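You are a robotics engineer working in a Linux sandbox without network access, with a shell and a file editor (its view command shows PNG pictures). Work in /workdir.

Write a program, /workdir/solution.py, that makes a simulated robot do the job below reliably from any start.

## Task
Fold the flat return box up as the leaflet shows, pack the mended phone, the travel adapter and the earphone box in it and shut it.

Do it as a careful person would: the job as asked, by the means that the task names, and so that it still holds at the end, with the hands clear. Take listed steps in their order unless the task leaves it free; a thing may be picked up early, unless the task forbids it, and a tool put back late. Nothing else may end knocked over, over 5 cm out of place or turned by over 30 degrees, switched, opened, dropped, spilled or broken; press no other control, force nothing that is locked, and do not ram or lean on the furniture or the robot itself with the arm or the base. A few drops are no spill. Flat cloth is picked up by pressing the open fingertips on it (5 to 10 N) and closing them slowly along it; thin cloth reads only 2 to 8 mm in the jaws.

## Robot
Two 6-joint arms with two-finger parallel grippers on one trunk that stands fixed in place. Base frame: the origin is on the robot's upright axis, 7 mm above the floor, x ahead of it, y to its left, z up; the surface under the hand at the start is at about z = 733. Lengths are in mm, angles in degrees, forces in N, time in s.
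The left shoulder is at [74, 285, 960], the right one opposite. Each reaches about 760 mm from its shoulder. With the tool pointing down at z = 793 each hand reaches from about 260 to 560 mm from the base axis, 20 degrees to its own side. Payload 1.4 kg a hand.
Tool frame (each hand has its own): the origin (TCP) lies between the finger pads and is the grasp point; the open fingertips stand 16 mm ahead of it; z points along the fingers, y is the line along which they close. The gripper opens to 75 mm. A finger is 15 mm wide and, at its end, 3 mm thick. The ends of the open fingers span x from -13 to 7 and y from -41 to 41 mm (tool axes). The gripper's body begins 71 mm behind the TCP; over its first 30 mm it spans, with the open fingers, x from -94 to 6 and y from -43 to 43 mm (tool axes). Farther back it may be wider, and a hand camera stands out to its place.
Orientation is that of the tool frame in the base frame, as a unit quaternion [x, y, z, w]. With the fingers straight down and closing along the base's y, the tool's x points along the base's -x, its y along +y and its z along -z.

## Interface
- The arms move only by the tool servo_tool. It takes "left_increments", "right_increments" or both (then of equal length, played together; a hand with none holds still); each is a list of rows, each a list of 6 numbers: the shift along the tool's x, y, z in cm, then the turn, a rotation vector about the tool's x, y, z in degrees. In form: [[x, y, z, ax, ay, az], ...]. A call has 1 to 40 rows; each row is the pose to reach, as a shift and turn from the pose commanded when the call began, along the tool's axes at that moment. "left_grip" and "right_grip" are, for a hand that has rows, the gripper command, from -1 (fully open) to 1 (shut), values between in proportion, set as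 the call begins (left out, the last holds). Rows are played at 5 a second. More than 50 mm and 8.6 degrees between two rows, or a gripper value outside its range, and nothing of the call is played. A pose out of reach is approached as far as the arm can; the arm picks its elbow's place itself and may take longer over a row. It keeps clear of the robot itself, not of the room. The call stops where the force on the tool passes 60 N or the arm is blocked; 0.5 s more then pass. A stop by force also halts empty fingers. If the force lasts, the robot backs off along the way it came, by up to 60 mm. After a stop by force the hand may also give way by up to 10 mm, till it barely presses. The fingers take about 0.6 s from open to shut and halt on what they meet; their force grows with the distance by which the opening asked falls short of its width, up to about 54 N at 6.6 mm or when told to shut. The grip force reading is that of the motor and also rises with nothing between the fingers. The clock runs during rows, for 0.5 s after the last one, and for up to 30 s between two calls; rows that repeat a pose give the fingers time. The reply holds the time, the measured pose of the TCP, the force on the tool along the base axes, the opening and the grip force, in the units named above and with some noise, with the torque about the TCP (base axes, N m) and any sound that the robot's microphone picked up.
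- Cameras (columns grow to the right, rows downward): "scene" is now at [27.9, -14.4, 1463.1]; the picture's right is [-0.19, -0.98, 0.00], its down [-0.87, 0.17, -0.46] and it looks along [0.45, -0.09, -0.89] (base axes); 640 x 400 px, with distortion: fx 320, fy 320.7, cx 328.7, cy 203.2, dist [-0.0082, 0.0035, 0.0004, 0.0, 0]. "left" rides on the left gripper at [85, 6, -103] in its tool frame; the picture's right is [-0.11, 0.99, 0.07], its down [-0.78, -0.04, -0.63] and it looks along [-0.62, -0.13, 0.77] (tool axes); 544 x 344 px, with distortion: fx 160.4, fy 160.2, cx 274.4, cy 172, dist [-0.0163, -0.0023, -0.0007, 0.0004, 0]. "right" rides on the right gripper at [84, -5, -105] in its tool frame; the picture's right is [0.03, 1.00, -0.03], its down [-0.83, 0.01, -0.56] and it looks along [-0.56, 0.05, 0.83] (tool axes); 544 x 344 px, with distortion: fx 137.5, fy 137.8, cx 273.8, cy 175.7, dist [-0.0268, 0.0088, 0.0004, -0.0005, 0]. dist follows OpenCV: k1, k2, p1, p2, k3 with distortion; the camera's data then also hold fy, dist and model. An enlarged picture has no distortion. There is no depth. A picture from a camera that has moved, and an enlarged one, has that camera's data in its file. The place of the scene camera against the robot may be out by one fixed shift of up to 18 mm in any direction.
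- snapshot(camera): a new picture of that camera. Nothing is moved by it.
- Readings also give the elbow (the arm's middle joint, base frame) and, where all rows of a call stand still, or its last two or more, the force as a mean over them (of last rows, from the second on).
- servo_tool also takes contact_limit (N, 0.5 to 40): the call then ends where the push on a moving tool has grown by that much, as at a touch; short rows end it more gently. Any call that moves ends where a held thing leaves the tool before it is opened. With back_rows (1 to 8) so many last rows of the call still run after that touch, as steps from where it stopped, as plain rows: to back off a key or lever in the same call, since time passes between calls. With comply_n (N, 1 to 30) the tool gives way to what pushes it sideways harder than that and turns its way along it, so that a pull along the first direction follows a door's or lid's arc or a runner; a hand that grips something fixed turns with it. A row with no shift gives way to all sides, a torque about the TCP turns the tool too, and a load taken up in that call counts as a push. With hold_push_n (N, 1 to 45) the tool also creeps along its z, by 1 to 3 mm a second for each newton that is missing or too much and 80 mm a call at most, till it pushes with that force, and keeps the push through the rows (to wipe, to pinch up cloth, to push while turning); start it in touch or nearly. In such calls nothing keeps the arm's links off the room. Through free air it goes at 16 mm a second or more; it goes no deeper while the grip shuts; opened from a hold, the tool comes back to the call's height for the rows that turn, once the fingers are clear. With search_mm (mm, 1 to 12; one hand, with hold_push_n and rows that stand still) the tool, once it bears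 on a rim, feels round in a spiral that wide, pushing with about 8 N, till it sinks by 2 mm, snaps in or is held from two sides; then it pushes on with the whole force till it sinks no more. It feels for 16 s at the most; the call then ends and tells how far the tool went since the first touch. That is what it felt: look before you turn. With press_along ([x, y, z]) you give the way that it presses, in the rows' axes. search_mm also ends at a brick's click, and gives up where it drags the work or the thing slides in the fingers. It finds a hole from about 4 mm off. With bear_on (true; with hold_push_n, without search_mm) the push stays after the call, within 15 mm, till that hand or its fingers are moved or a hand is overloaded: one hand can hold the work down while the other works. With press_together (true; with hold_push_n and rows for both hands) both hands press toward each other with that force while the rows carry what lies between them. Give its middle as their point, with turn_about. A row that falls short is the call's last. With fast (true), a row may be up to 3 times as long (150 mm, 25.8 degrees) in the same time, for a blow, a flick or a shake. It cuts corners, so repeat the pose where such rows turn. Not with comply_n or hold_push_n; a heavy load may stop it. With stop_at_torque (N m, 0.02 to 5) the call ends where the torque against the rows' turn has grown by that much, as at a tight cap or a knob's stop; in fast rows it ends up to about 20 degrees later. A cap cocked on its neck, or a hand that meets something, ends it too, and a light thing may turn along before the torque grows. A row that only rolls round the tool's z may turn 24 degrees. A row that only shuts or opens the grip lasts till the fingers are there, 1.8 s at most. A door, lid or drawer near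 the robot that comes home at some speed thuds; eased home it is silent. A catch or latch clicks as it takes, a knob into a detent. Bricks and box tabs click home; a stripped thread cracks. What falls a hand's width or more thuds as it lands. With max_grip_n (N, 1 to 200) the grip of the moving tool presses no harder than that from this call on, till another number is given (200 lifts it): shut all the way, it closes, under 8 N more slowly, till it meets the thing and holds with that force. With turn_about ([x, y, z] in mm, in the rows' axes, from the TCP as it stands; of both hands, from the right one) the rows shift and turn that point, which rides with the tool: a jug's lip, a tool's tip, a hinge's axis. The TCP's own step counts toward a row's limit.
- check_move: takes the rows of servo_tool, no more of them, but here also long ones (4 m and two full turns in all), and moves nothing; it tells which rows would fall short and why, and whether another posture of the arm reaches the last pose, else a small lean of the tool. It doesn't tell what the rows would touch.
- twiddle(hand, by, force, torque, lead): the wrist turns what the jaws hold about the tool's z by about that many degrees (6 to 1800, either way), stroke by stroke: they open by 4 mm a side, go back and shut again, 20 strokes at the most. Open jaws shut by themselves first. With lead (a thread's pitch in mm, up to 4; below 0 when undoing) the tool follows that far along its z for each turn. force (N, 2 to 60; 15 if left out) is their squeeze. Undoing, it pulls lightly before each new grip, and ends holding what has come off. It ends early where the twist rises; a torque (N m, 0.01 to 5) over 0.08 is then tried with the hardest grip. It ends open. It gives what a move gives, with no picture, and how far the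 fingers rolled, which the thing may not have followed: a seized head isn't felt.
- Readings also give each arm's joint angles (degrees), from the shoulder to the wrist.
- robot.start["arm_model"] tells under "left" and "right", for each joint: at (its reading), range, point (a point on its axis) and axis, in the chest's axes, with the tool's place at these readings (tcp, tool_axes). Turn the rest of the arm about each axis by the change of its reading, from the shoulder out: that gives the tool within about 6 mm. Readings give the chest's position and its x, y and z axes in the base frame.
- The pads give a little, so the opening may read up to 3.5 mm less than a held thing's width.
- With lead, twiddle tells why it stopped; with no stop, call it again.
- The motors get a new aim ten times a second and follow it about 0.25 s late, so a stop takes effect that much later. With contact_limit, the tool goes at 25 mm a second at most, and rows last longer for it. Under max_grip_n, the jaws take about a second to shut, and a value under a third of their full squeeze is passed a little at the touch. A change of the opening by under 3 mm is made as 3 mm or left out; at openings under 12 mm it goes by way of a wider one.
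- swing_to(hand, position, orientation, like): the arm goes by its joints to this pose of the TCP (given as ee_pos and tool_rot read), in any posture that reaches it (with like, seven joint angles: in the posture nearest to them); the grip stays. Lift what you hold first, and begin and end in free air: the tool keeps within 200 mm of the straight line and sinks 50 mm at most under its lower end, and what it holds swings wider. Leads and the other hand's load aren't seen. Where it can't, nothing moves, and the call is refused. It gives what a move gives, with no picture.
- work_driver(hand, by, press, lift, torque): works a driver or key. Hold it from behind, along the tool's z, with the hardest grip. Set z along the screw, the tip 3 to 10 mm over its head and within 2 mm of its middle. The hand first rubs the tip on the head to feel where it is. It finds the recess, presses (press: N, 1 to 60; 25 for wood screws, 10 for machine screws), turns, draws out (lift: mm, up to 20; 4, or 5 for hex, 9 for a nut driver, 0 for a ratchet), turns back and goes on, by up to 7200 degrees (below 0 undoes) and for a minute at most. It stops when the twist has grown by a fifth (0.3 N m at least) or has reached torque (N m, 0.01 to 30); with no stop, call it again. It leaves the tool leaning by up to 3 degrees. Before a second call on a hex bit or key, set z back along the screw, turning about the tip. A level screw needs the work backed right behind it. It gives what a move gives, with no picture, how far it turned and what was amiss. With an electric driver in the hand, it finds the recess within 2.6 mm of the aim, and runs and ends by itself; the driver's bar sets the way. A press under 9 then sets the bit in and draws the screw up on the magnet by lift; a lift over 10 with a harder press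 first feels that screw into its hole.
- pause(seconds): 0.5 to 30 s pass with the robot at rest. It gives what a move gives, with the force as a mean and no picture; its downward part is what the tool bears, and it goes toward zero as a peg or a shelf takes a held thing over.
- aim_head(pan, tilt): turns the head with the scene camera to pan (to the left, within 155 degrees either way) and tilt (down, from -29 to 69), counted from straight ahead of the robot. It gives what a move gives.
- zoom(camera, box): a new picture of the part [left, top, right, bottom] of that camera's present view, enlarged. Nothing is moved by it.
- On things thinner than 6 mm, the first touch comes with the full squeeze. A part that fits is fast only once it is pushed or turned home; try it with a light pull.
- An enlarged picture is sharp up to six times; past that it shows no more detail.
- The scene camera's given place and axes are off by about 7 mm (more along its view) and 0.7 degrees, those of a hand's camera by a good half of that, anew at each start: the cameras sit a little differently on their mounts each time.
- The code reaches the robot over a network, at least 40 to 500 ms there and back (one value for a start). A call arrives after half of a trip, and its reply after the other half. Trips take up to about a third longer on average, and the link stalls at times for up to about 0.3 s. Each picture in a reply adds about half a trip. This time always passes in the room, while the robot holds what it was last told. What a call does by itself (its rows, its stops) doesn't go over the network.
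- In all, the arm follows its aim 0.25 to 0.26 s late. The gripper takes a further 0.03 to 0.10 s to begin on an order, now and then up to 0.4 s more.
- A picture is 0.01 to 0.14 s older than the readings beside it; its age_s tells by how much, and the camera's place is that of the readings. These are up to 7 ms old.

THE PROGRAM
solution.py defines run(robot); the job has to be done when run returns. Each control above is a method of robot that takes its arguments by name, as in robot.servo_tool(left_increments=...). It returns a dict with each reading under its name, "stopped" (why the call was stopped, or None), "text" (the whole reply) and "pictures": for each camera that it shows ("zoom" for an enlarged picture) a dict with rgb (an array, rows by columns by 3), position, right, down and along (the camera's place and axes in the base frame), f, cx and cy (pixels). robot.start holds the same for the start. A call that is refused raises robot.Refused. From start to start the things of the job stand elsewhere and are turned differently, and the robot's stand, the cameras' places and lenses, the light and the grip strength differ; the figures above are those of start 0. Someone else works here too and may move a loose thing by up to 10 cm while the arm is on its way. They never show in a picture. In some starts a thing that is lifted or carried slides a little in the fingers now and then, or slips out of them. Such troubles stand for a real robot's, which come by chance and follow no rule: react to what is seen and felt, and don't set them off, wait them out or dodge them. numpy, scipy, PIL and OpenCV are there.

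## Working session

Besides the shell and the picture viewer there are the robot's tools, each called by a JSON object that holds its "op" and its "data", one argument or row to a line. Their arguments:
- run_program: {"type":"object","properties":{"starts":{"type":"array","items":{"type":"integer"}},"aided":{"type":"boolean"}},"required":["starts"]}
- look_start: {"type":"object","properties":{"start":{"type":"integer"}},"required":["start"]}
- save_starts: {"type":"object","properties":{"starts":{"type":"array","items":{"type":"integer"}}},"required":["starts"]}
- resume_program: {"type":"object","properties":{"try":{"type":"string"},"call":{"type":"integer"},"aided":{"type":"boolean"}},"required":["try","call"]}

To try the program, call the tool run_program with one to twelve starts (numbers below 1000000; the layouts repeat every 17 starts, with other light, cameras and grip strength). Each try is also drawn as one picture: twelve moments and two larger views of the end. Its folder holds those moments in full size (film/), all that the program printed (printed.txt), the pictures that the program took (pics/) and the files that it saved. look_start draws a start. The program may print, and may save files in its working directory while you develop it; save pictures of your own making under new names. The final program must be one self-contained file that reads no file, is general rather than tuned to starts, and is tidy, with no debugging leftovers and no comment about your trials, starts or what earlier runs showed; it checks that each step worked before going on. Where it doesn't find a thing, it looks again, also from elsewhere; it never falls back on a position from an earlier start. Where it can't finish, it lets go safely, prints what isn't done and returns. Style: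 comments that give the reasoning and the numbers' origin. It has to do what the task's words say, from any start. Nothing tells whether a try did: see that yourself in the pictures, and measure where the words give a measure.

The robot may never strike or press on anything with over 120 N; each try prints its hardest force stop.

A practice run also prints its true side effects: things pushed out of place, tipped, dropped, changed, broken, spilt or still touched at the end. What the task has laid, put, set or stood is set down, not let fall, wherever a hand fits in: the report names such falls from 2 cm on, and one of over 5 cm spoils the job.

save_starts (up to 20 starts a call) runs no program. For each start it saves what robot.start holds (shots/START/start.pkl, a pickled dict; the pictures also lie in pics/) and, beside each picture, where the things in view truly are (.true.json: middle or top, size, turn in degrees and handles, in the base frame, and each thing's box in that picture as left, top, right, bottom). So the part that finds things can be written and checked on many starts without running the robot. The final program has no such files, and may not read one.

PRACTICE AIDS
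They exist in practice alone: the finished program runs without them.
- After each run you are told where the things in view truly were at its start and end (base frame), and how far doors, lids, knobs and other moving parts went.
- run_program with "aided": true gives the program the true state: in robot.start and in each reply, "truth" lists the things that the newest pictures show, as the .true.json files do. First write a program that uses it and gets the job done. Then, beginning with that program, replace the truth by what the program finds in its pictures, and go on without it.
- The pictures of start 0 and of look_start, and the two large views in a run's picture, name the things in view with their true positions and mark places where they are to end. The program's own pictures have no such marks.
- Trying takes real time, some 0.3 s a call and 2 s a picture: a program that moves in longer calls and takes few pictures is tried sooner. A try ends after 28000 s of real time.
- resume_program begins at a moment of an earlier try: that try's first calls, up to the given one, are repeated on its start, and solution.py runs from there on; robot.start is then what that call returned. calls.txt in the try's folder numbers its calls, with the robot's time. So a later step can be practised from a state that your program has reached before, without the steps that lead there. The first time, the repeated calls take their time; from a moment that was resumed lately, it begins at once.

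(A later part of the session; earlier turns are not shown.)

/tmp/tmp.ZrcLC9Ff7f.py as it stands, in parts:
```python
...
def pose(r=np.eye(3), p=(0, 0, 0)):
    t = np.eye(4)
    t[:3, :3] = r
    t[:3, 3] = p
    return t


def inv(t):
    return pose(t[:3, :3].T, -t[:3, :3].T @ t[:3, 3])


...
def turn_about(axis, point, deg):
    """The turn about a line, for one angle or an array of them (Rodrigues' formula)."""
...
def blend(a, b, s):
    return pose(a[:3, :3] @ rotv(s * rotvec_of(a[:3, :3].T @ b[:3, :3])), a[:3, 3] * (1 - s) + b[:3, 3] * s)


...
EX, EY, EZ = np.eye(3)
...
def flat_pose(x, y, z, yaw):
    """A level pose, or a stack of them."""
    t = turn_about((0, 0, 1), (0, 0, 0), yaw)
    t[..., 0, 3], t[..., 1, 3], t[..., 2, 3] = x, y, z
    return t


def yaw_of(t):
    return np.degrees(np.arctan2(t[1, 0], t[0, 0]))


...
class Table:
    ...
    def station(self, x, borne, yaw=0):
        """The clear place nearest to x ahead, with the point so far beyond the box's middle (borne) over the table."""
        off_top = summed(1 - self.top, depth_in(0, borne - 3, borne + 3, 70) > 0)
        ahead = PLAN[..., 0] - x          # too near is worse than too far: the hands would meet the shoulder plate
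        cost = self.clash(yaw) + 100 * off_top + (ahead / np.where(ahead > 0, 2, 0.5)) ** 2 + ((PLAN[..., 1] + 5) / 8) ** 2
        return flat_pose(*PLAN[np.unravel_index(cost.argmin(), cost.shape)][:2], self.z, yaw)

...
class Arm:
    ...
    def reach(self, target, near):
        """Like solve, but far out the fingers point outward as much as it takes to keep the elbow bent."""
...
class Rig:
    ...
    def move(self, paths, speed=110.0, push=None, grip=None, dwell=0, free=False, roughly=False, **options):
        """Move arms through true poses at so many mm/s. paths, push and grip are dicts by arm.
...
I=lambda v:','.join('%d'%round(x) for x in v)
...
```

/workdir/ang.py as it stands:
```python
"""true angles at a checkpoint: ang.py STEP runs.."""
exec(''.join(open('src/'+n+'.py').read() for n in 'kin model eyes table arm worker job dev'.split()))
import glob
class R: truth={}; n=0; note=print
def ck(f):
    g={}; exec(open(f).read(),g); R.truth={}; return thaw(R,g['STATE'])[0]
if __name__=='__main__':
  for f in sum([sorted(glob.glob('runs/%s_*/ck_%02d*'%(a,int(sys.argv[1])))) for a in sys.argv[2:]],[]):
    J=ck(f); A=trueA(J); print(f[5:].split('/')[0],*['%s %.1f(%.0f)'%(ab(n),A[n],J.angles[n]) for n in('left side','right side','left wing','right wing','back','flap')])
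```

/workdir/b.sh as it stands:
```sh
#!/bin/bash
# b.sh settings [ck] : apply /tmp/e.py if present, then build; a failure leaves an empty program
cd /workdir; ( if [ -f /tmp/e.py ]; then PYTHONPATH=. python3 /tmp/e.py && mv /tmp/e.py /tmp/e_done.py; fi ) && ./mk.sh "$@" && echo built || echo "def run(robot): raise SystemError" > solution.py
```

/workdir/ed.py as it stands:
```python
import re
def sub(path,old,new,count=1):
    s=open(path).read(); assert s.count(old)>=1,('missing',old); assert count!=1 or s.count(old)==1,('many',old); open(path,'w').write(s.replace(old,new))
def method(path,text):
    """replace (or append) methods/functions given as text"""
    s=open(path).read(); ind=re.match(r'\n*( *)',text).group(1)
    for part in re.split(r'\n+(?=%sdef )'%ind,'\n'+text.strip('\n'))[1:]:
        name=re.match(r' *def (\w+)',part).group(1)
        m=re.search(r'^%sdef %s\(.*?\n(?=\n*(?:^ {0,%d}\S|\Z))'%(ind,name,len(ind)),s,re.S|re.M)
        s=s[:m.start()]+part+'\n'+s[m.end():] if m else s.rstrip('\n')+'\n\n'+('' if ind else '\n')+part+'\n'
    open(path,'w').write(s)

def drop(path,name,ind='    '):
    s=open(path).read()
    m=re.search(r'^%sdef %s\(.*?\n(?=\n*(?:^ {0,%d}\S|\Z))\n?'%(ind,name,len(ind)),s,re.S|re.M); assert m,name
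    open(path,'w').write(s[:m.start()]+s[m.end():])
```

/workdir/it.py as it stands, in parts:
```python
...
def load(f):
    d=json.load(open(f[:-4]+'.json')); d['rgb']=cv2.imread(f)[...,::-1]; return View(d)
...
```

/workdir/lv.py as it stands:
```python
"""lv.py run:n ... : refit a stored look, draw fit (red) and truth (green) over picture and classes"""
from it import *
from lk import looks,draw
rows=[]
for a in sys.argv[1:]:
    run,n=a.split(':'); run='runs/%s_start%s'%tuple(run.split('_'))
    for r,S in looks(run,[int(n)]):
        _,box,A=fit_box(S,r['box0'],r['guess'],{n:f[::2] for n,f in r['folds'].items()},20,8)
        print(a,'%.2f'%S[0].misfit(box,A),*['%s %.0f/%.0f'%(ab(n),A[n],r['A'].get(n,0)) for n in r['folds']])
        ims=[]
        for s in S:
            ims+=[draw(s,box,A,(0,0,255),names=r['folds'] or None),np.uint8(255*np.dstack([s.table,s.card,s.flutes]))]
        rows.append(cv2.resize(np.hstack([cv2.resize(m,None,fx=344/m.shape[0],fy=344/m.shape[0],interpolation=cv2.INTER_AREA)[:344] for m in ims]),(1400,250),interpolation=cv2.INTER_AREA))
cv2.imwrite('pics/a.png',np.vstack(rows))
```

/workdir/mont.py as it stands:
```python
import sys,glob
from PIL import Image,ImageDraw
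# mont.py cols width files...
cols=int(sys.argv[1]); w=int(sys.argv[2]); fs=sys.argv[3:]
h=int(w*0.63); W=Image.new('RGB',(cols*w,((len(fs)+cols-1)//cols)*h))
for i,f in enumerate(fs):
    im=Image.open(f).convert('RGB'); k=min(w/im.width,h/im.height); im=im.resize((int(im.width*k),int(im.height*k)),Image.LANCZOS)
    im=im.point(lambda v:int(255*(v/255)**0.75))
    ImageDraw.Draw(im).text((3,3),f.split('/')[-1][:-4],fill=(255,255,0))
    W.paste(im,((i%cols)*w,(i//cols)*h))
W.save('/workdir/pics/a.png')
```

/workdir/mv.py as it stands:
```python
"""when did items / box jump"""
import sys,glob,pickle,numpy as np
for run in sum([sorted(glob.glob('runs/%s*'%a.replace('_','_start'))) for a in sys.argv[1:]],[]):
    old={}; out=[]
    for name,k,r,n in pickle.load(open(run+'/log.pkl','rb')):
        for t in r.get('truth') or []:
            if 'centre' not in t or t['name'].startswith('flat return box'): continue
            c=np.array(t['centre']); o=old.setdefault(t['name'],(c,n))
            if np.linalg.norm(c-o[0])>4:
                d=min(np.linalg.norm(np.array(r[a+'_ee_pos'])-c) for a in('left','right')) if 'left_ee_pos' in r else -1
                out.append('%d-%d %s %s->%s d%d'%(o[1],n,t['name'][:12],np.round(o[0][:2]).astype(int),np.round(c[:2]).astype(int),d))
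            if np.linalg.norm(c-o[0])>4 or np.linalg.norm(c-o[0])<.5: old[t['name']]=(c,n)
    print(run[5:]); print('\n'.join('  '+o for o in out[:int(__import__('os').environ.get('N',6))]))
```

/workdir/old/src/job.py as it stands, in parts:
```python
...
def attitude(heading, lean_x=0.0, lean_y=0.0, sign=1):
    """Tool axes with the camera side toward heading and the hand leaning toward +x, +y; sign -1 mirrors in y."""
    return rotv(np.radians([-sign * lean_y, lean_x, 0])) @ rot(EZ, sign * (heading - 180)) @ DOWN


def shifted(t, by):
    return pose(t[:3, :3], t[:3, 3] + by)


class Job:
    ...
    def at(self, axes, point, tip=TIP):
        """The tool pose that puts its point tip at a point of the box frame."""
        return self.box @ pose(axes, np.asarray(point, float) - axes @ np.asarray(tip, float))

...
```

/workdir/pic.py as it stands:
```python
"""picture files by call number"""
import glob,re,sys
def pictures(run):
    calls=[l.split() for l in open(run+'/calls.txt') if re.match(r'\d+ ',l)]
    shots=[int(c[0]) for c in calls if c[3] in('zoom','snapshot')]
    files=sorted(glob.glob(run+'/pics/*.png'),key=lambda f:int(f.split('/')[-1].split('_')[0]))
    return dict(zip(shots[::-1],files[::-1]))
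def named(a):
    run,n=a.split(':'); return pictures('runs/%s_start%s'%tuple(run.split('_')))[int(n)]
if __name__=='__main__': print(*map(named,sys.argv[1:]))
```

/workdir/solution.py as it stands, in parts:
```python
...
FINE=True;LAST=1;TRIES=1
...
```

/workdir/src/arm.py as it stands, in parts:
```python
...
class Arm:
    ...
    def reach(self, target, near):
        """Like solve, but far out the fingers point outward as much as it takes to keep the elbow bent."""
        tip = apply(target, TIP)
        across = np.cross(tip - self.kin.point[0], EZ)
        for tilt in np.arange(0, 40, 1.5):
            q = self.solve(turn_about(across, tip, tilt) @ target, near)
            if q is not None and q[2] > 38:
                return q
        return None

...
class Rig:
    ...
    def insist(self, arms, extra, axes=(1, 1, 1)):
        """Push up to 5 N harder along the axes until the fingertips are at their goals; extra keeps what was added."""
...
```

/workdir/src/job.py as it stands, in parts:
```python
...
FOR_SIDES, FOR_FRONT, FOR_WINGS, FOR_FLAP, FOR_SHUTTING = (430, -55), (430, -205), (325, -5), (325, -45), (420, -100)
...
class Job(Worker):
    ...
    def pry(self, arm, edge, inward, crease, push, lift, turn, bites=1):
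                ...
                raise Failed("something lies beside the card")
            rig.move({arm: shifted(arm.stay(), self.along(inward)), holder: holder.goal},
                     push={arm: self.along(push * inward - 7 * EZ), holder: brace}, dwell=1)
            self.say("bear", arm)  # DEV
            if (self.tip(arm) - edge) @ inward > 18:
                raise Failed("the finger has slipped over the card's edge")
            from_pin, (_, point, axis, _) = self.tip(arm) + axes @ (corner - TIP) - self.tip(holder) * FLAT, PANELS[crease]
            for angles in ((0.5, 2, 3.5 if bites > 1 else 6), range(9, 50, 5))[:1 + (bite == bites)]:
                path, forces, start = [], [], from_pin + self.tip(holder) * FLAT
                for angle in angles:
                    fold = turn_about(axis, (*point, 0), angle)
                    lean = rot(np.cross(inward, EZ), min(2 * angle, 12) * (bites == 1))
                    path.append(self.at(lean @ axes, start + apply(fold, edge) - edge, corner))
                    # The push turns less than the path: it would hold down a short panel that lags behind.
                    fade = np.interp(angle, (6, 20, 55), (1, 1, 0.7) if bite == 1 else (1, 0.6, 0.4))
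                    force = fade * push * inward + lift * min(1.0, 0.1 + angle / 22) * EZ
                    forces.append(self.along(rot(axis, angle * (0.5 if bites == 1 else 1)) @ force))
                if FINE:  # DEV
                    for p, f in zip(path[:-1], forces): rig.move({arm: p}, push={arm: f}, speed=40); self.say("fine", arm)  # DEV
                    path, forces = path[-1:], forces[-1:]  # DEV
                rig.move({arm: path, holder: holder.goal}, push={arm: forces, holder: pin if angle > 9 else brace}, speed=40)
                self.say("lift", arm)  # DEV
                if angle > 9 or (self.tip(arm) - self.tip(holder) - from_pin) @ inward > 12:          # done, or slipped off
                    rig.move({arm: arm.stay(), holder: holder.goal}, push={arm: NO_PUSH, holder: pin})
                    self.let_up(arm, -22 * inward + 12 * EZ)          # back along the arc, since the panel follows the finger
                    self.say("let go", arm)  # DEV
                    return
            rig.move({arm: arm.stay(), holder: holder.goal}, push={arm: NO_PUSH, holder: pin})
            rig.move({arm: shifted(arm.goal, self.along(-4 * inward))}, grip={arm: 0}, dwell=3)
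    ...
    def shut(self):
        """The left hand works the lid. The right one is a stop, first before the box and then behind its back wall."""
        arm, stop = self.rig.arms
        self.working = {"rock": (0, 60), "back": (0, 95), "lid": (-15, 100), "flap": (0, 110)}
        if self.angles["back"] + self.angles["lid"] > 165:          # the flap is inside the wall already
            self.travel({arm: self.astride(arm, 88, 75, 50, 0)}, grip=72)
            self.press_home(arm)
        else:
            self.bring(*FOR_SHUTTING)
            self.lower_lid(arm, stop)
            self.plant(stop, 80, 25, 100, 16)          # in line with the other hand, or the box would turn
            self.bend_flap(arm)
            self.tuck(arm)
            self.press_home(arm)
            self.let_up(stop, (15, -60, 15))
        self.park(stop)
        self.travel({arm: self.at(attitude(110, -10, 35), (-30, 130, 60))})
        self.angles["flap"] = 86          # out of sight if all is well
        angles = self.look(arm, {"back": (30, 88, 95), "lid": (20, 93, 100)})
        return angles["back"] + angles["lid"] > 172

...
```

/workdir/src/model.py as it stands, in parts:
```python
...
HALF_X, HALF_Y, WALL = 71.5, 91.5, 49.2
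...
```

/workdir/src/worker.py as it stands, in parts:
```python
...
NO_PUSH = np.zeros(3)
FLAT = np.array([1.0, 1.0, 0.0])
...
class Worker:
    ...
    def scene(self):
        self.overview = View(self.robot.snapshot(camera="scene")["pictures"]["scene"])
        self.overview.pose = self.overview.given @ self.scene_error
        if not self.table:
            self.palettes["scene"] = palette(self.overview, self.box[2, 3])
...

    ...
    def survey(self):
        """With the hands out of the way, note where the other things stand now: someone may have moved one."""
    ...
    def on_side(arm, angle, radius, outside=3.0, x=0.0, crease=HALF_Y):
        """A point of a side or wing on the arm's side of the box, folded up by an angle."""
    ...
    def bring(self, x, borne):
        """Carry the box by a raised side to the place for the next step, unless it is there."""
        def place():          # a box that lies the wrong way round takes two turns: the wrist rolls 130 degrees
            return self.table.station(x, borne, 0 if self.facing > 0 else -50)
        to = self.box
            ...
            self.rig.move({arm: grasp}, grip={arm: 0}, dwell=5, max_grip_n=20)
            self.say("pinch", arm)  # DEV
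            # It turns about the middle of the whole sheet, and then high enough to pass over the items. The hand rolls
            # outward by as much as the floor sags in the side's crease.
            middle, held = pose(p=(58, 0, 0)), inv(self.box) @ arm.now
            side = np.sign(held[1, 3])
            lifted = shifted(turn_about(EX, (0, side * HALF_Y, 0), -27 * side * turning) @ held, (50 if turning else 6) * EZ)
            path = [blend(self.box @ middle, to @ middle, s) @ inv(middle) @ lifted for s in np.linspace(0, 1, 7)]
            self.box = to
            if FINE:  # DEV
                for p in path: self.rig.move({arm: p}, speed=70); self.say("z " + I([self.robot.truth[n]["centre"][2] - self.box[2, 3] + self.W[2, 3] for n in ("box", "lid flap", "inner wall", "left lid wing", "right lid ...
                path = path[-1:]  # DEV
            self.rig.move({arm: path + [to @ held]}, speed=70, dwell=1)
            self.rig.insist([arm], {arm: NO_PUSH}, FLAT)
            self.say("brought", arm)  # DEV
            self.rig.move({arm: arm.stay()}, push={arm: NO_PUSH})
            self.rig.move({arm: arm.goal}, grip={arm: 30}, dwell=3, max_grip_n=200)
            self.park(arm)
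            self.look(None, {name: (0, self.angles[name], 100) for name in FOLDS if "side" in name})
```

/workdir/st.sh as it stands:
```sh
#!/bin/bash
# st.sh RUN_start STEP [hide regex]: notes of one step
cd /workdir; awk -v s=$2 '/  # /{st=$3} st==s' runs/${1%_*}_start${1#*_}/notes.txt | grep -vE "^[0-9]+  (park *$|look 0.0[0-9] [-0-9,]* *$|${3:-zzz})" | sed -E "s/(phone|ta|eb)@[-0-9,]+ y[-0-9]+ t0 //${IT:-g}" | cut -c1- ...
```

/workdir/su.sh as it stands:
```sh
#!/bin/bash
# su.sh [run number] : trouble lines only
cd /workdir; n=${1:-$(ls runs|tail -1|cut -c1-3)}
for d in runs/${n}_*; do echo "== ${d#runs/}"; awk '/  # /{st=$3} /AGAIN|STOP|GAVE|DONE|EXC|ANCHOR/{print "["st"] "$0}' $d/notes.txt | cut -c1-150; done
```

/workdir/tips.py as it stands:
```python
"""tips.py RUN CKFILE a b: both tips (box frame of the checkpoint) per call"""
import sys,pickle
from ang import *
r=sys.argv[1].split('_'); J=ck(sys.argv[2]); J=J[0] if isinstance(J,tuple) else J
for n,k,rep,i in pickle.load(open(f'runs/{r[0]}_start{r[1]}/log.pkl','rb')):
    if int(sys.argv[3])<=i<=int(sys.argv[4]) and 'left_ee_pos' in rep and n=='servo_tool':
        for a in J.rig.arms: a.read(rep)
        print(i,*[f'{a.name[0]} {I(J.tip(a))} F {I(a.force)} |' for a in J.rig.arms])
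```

```bash
cd /workdir && cat > /tmp/e.py <<'E'
from ed import *
p='src/job.py'
sub(p,"path, forces, start = [], [], from_pin","path, forces, braces, start = [], [], [], from_pin")
sub(p,'''else 1)) @ force))
''','''else 1)) @ force))
                    braces.append(pin + (brace - pin) * fade * (angle < 30))          # by then the crease has given way
''')
sub(p,'''                    for p, f in zip(path[:-1], forces): rig.move({arm: p}, push={arm: f}, speed=40); self.say("fine", arm)  # DEV
                    path, forces = path[-1:], forces[-1:]  # DEV
''','''                    for p, f, b in zip(path[:-1], forces, braces): rig.move({arm: p, holder: holder.goal}, push={arm: f, holder: b}, speed=40); self.say("fine", arm)  # DEV
                    path, forces, braces = path[-1:], forces[-1:], braces[-1:]  # DEV
''')
sub(p,"rig.move({arm: path, holder: holder.goal}, push={arm: forces, holder: pin if angle > 9 else brace}, speed=40)","rig.move({arm: path, holder: [holder.goal] * len(path)}, push={arm: forces, holder: braces}, speed=40)")
E
./b.sh ""; cat > t7.py <<'E'
from ang import *
for f in ('runs/113_start78/ck_03_109.txt',*glob.glob('runs/103_start61/ck_03*')):
  J=ck(f); to=J.table.station(430,-55,-50); print(I(J.box[:3,3]),I(to[:3,3]),[np.round(a.errors[:6],1).tolist() for a in J.rig.arms])
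  for arm,box,to in ((J.rig.right,J.box,to),(J.rig.left,to,J.table.station(430,-55,0))):
    J.box=box
    for roll in (27,18,0):
        grasp=J.at(attitude(180,0,0,arm.sign),J.on_side(arm,90,29,0,45*J.facing)); middle,held=pose(p=(58,0,0)),inv(J.box)@grasp; side=np.sign(held[1,3])
        lifted=shifted(turn_about(EX,(0,side*HALF_Y,0),-roll*side)@held,50*EZ); q=arm.reach(grasp,arm.q); out=[]
        for s in np.linspace(0,1,5):
            t=blend(J.box@middle,to@middle,s)@inv(middle)@lifted; q2=arm.reach(t,q); out.append(I(t[:2,3])+' '+('-' if q2 is None else I(q2[2:]))); q=q if q2 is None else q2
        print(arm.name,roll,*out,sep=' | ')
print(arm.kin.range.tolist())
E
python3 t7.py
```

```text
built
437,-23,754 432,-56,754 [[0.5, -0.5, -0.2, 2.5, 1.2, -1.3], [-0.2, -1.5, 0.7, -2.2, 1.9, -2.2]]
right | 27 | 394,-136 95,45,62,15 | 474,-130 42,80,62,-20 | 532,-97 43,67,68,-48 | 557,-53 - | 547,-18 43,63,94,-92
right | 18 | 394,-129 91,50,71,18 | 471,-124 43,79,71,-15 | 526,-94 43,68,74,-43 | 550,-54 39,66,83,-68 | 542,-22 41,66,92,-93
right | 0 | 394,-115 80,61,88,26 | 463,-112 47,75,88,-6 | 513,-88 42,69,88,-36 | 536,-56 41,66,89,-65 | 531,-32 43,68,89,-95
left | 27 | 547,-18 40,49,60,-24 | 532,13 40,55,59,-14 | 513,39 43,59,60,-3 | 494,61 39,69,62,9 | 473,77 70,49,63,21
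left | 18 | 542,-22 41,49,70,-19 | 528,8 39,56,69,-9 | 511,33 40,62,69,1 | 492,54 43,66,71,12 | 473,70 62,56,72,24
left | 0 | 531,-32 42,49,89,-12 | 519,-4 38,57,89,-2 | 505,20 42,60,89,8 | 489,40 41,67,89,19 | 473,56 40,74,89,29
435,-9,747 432,-44,747 [[0.1, -0.3, -0.2, 2.3, 1.3, -1.4], [0.3, -0.7, 0.7, -2.6, 2.0, -2.0]]
right | 27 | 393,-123 100,42,62,16 | 473,-117 40,84,62,-18 | 531,-84 39,73,68,-47 | 556,-41 43,65,79,-69 | 547,-6 40,68,93,-91
right | 18 | 393,-117 97,47,71,19 | 470,-111 45,80,71,-14 | 525,-81 44,70,74,-42 | 549,-42 44,65,82,-67 | 542,-10 38,71,91,-92
right | 0 | 393,-102 85,58,88,27 | 462,-99 56,71,88,-5 | 512,-75 42,72,88,-35 | 535,-44 40,69,89,-64 | 531,-20 41,72,88,-93
left | 27 | 547,-6 42,51,61,-24 | 533,22 40,58,60,-13 | 515,45 42,62,60,-2 | 497,64 47,65,62,10 | 477,77 73,47,63,22
left | 18 | 542,-10 42,52,70,-19 | 529,17 39,60,70,-9 | 513,39 38,65,70,2 | 495,57 40,70,71,13 | 477,70 65,54,72,25
left | 0 | 531,-20 42,52,90,-12 | 520,5 43,57,89,-2 | 507,26 39,65,89,9 | 492,43 42,68,89,19 | 477,56 39,75,89,31
[[-148.0, 173.0], [-88.0, 118.0], [2.0, 175.0], [-88.0, 88.0], [2.0, 178.0], [-118.0, 118.0]]
```

```bash
cd /workdir && cat > /tmp/e.py <<'E'
from ed import *
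w='src/worker.py'
sub(w,"return self.table.station(x, borne, 0 if self.facing > 0 else -50)","return self.table.station(x, borne) if self.facing > 0 else self.table.station(x - 45, borne, -50)")
sub(w,'''            self.box = to
            if FINE:''','''            if FINE:''')
sub(w,'''            self.rig.move({arm: path + [to @ held]}, speed=70, dwell=1)
            self.rig.insist([arm], {arm: NO_PUSH}, FLAT)
''','''            try:
                self.rig.move({arm: path + [to @ held]}, speed=70, dwell=1)
                self.rig.insist([arm], {arm: NO_PUSH}, FLAT)
            finally:          # the box is wherever the hand has got to
                carried = arm.now @ inv(held)
                self.box = flat_pose(*carried[:2, 3], to[2, 3], yaw_of(carried))
''')
sub('src/arm.py','np.arange(0, 40, 1.5)','np.arange(0, 50, 1.5)')
E
./b.sh "" runs/113_start78/ck_03_109.txt; python3 lv.py 113_76:144 113_69:389
```

```text
built
113_76:144 0.01 ls 93/90 lbe 17/88
113_69:389 0.11 rock 0/0 back 41/43 lid 3/0 flap 52/58
```

View /workdir/pics/a.png

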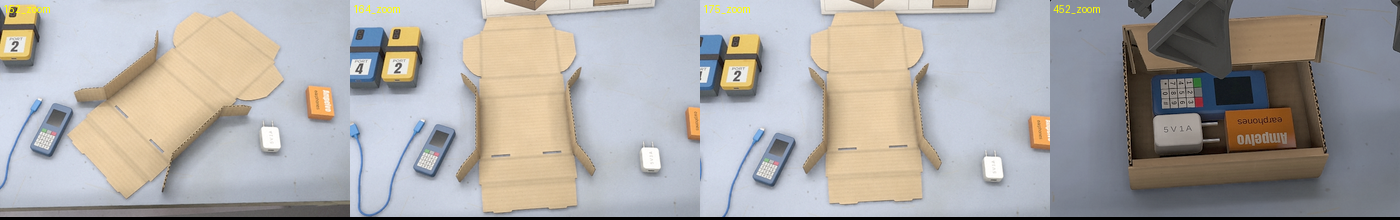

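{"op": "resume_program", "data": {
  "try": "runs/113_start78",
  "call": 109,
  "aided": true
}}

```text
start 78: the program ran to its end; ended at 1124 s after 389 calls; force stops 0; side effects: none; picture: runs/115_start78/film.png
truly, at the start (base frame, mm): flat return box middle [434.0, -66.0, 748.0], turned 84.0 degrees; mended phone middle [362.0, 169.0, 755.0], turned 157.0 degrees; flat return box inside top [432.0, -66.0, 750.0], turned 84.0 degrees; travel adapter middle [319.0, -244.0, 757.0], turned -5.0 degrees; earphone box middle [388.0, -363.0, 757.0], turned 171.0 degrees; flat return box right lid wing middle [257.0, 60.0, 748.0], turned to 0.0 degrees (shut 90.0, open 0.0); flat return box right back ear middle [352.0, 60.0, 748.0], turned to 0.0 degrees (shut 90.0, open 0.0); flat return box lid middle [248.0, -45.0, 748.0], turned to -0.0 degrees (shut 90.0, open 0.0); flat return box back wall middle [338.0, -55.0, 748.0], turned to -0.0 degrees (shut 90.0, open 0.0); flat return box lid flap middle [162.0, -36.0, 748.0], turned to -0.0 degrees (shut 90.0, open 0.0); flat return box left back ear middle [326.0, -171.0, 748.0], turned to 0.0 degrees (shut 90.0, open 0.0); flat return box right side middle [447.0, 50.0, 748.0], turned to 0.0 degrees (shut 90.0, open 0.0); flat return box left lid wing middle [233.0, -150.0, 748.0], turned to 0.0 degrees (shut 90.0, open 0.0); narrow blue plug middle [417.0, 206.0, 750.0], turned -117.0 degrees; flat return box left side middle [421.0, -181.0, 748.0], turned to 0.0 degrees (shut 90.0, open 0.0); blue charging lead middle [318.0, 275.0, 749.0]
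truly, at the end (base frame, mm): flat return box middle [423.0, -31.0, 748.0], turned -86.0 degrees; blue charging lead middle [318.0, 275.0, 749.0]; green charging lead middle [323.0, 472.0, 749.0]; narrow green plug middle [390.0, 409.0, 750.0], turned -139.0 degrees; wide blue plug middle [417.0, 337.0, 751.0], turned -63.0 degrees; wide green plug middle [441.0, 447.0, 751.0], turned -109.0 degrees; narrow blue plug middle [417.0, 206.0, 750.0], turned -117.0 degrees; flat return box right side middle [429.0, -122.0, 773.0], turned to 90.9 degrees (shut 90.0, open 0.0); flat return box right lid wing middle [433.0, -116.0, 780.0], turned to 96.6 degrees (shut 90.0, open 0.0); charger switch middle [585.0, 470.0, 809.0], slid to 0.0 (shut 0.0, open 14.0); flat return box wall top middle [354.0, -36.0, 797.0], turned to 90.7 degrees (shut 90.0, open 0.0); flat return box front wall middle [351.0, -37.0, 773.0], turned to 89.4 degrees (shut 90.0, open 0.0); flat return box lid flap middle [363.0, -36.0, 780.0], turned to 88.2 degrees (shut 90.0, open 0.0); flat return box inner wall middle [358.0, -36.0, 773.0], turned to 88.5 degrees (shut 90.0, open 0.0); flat return box left side middle [416.0, 60.0, 773.0], turned to 89.9 degrees (shut 90.0, open 0.0); flat return box left lid wing middle [420.0, 54.0, 780.0], turned to 94.2 degrees (shut 90.0, open 0.0)
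truly, parts that move: flat return box right lid wing turns from 90 (shut) to 0 (open) degrees: 0 at the start, 0 to 167 on the way, 96.6 at the end; flat return box right back ear turns from 90 (shut) to 0 (open) degrees: 0 at the start, -76 to 147.4 on the way, 89.5 at the end; flat return box lid turns from 90 (shut) to 0 (open) degrees: -0 at the start, -1.3 to 91.2 on the way, 91.2 at the end; flat return box back wall turns from 90 (shut) to 0 (open) degrees: -0 at the start, -1 to 90.5 on the way, 87.3 at the end; flat return box lid flap turns from 90 (shut) to 0 (open) degrees: -0 at the start, -0 to 110.1 on the way, 88.2 at the end; flat return box left back ear turns from 90 (shut) to 0 (open) degrees: 0 at the start, -76.9 to 146.2 on the way, 89.4 at the end; flat return box right side turns from 90 (shut) to 0 (open) degrees: 0 at the start, 0 to 160.2 on the way, 90.9 at the end; flat return box left lid wing turns from 90 (shut) to 0 (open) degrees: 0 at the start, 0 to 162.3 on the way, 94.2 at the end
```

```bash
cd /workdir && ./su.sh 115;  IT=9 ./st.sh 115_78 3 | cut -c1-130
```

```text
== 115_start78
[16] 495 DONE
109  # 3 ear_in 437,-23,-179
115  pinch r -48,-91,27 F 0,0,0 w2 
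118  brought r 49,91,37 F 0,2,-1 w2 ls=87 BOX -1,-3,-1 ta@105,-181,9 y44 t0 
123  look 0.02 0,0,1 ls 88/87 rs 88/88
127  pinch l 42,90,25 F 1,0,-1 w10 
129  brought l 42,90,26 F -2,0,0 w2 back=5 lid=5 
133  park back=0 lid=1 lbe=-36 rfe=-30 BOX -21,0,1 
134  look 0.05 2,0,0 ls 91/89 rs 88/88
138  pinch r -2,-91,27 F -1,0,1 w2 
139  brought r -1,-92,27 F -2,0,3 w2 back=3 rs=87 BOX -3,1,0 
143  park BOX -7,2,-1 
144  look 0.06 0,0,0 ls 90/89 rs 87/87
147  hold l -30,32,-5 F 1,4,28 
150  ear r -40,-71,35 F -3,-1,1 rs=82 rfe=153 
152  ear free 7 r -109,-91,16 F 0,2,-1 rfe=89 
154  look 0.04 1,0,0 rs 82/82 rfe 90/89
```

```bash
cd /workdir; python3 mv.py runs/115_start78 2>&1 | head -12 | cut -c1-160; python3 mont.py 4 350 $(python3 pic.py 115_78:123 115_78:134 115_78:144 113_69:402); python3 tips.py 113_69 runs/113_start69/ck_16_386.txt 396 398; for r in 113_start74 113_start75 113_start76 115_start78 110_start7[0127]; do grep -hE " (astride|swing) " runs/$r/notes.txt | cut -c5-70 | paste - -; done
```

```text
396 l 151,170,133 F -1,0,1 | r -92,-10,-2 F 0,1,12 |
397 l 183,16,109 F -2,3,2 | r -92,-10,-2 F 1,0,13 |
398 l -18,5,164 F 0,5,10 | r -92,-10,-2 F 0,-1,13 |
 astride l 185,16,101 F 0,-1,1 w72 	 swing l -47,17,120 F 0,0,2 w72 back=90 lid=57 BOX -4,-1,0 phone@3
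 astride l 188,15,106 F 0,0,0 w72 	 swing l -50,17,121 F 0,2,4 w72 back=90 lid=58 flap=55 lbe=90 BOX 
 astride l 187,16,107 F 0,0,1 w72 	 swing l -48,19,120 F 0,1,2 w72 back=90 lid=57 phone@35,7,12 y90 t
 astride l 188,16,110 F 0,1,1 w72 	 swing l -51,17,121 F -2,0,2 w72 back=90 lid=58 BOX -3,0,1 phone@3
 astride l 185,15,108 F 1,0,1 w72 back=41 	 swing l -51,18,117 F -1,0,2 w72 back=90 lid=58 flap=55 lbe=90 BOX
 astride l 185,18,108 F 1,-1,0 w72 	 swing l -48,17,120 F 0,2,2 w72 back=90 lid=57 lbe=90 BOX -4,-1,0 
 astride l 184,15,110 F 1,0,2 w72 	 swing l -47,18,120 F 0,0,2 w72 back=90 lid=59 
 astride l 183,15,106 F 1,1,0 w72 	 swing l -49,18,118 F 0,1,2 w72 back=90 lid=59 lbe=90 
```

View /workdir/pics/a.png

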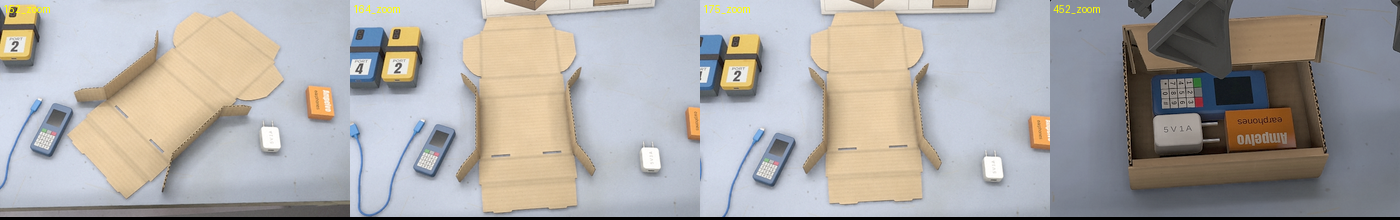

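```bash
cd /workdir && python3 - <<'E'
import json,glob
for n in range(17):
    tr=json.load(open(glob.glob(f'shots/{n}/pics/*scene.true.json')[0])); tr=tr if isinstance(tr,list) else tr['things']
    if n==0: print(sorted({t['name'] for t in tr if 'return box' not in t['name']}))
    print(n,[(t['centre'],t['size'],t['yaw'],t.get('tilt')) for t in tr if 'leaf' in t['name']][:1],end='; ')
E
echo; for r in runs/113_* runs/115_* runs/110_*; do echo $r $(grep -E "# (1|4|8|13|16) " $r/notes.txt | awk '{print $3":"$5}'); done; python3 mont.py 3 460 $(python3 pic.py 113_69:388 113_69:401) $(ls runs/113_start69/pics/*_left.png | sed -n 11p)
```

```text
['earphone box', 'mended phone', 'travel adapter']
0 []; 1 []; 2 []; 3 []; 4 []; 5 []; 6 []; 7 []; 8 []; 9 []; 10 []; 11 []; 12 []; 13 []; 14 []; 15 []; 16 []; 
runs/113_start69 1:436,-60,0 4:436,-58,-1 8:441,-58,-1 13:325,-108,1 16:426,-85,0
runs/113_start74 1:433,-22,0 4:434,-23,0 8:530,-49,-2 13:361,-35,-1 16:418,-46,0
runs/113_start75 1:435,-8,-1 4:443,-7,-1 8:537,20,-2 13:342,2,0 16:422,-1,-1
runs/113_start76 1:440,-29,0 4:440,-27,0 8:505,-4,0 13:335,-9,-1 16:417,-32,-1
runs/113_start78 1:434,-36,-180
runs/113_start79 1:437,-2,1
runs/115_start78 4:438,-26,-1 8:459,-12,-3 13:338,-35,-1 16:433,-33,0
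runs/110_start68 1:429,1,4 4:429,4,4 8:427,8,3 13:326,-11,0
runs/110_start70 1:436,-29,1 4:436,-19,1 8:541,-75,0 13:380,-76,0 16:442,-35,0
runs/110_start71 1:436,-20,1 4:435,-17,1 8:441,-17,0 13:327,-5,0 16:422,-20,0
runs/110_start72 1:436,0,0 4:437,-2,0 8:446,-1,-2 13:329,-13,0 16:426,-2,0
runs/110_start73 1:436,-14,-1
runs/110_start77 1:430,4,0 4:431,5,0 8:448,5,-1 13:335,22,-1 16:428,-1,-1
```

View /workdir/pics/a.png

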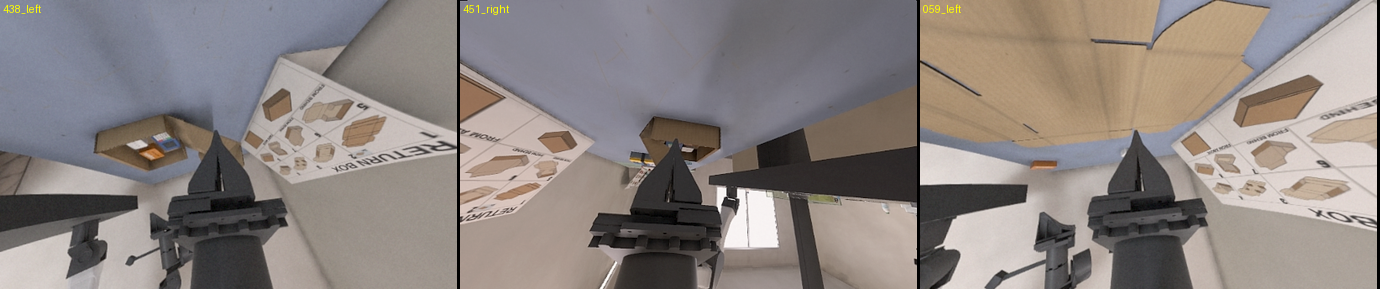

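```bash
cd /workdir; cat > /tmp/e.py <<'E'
from ed import *
sub('src/job.py','''            self.bring(*FOR_SHUTTING)
            self.lower_lid''','''            self.survey()          # the items are out of the way now, so the box can stand where the left hand reaches best
            self.bring(*FOR_SHUTTING)
            self.lower_lid''')
E
./b.sh ""
```

```text
built
```

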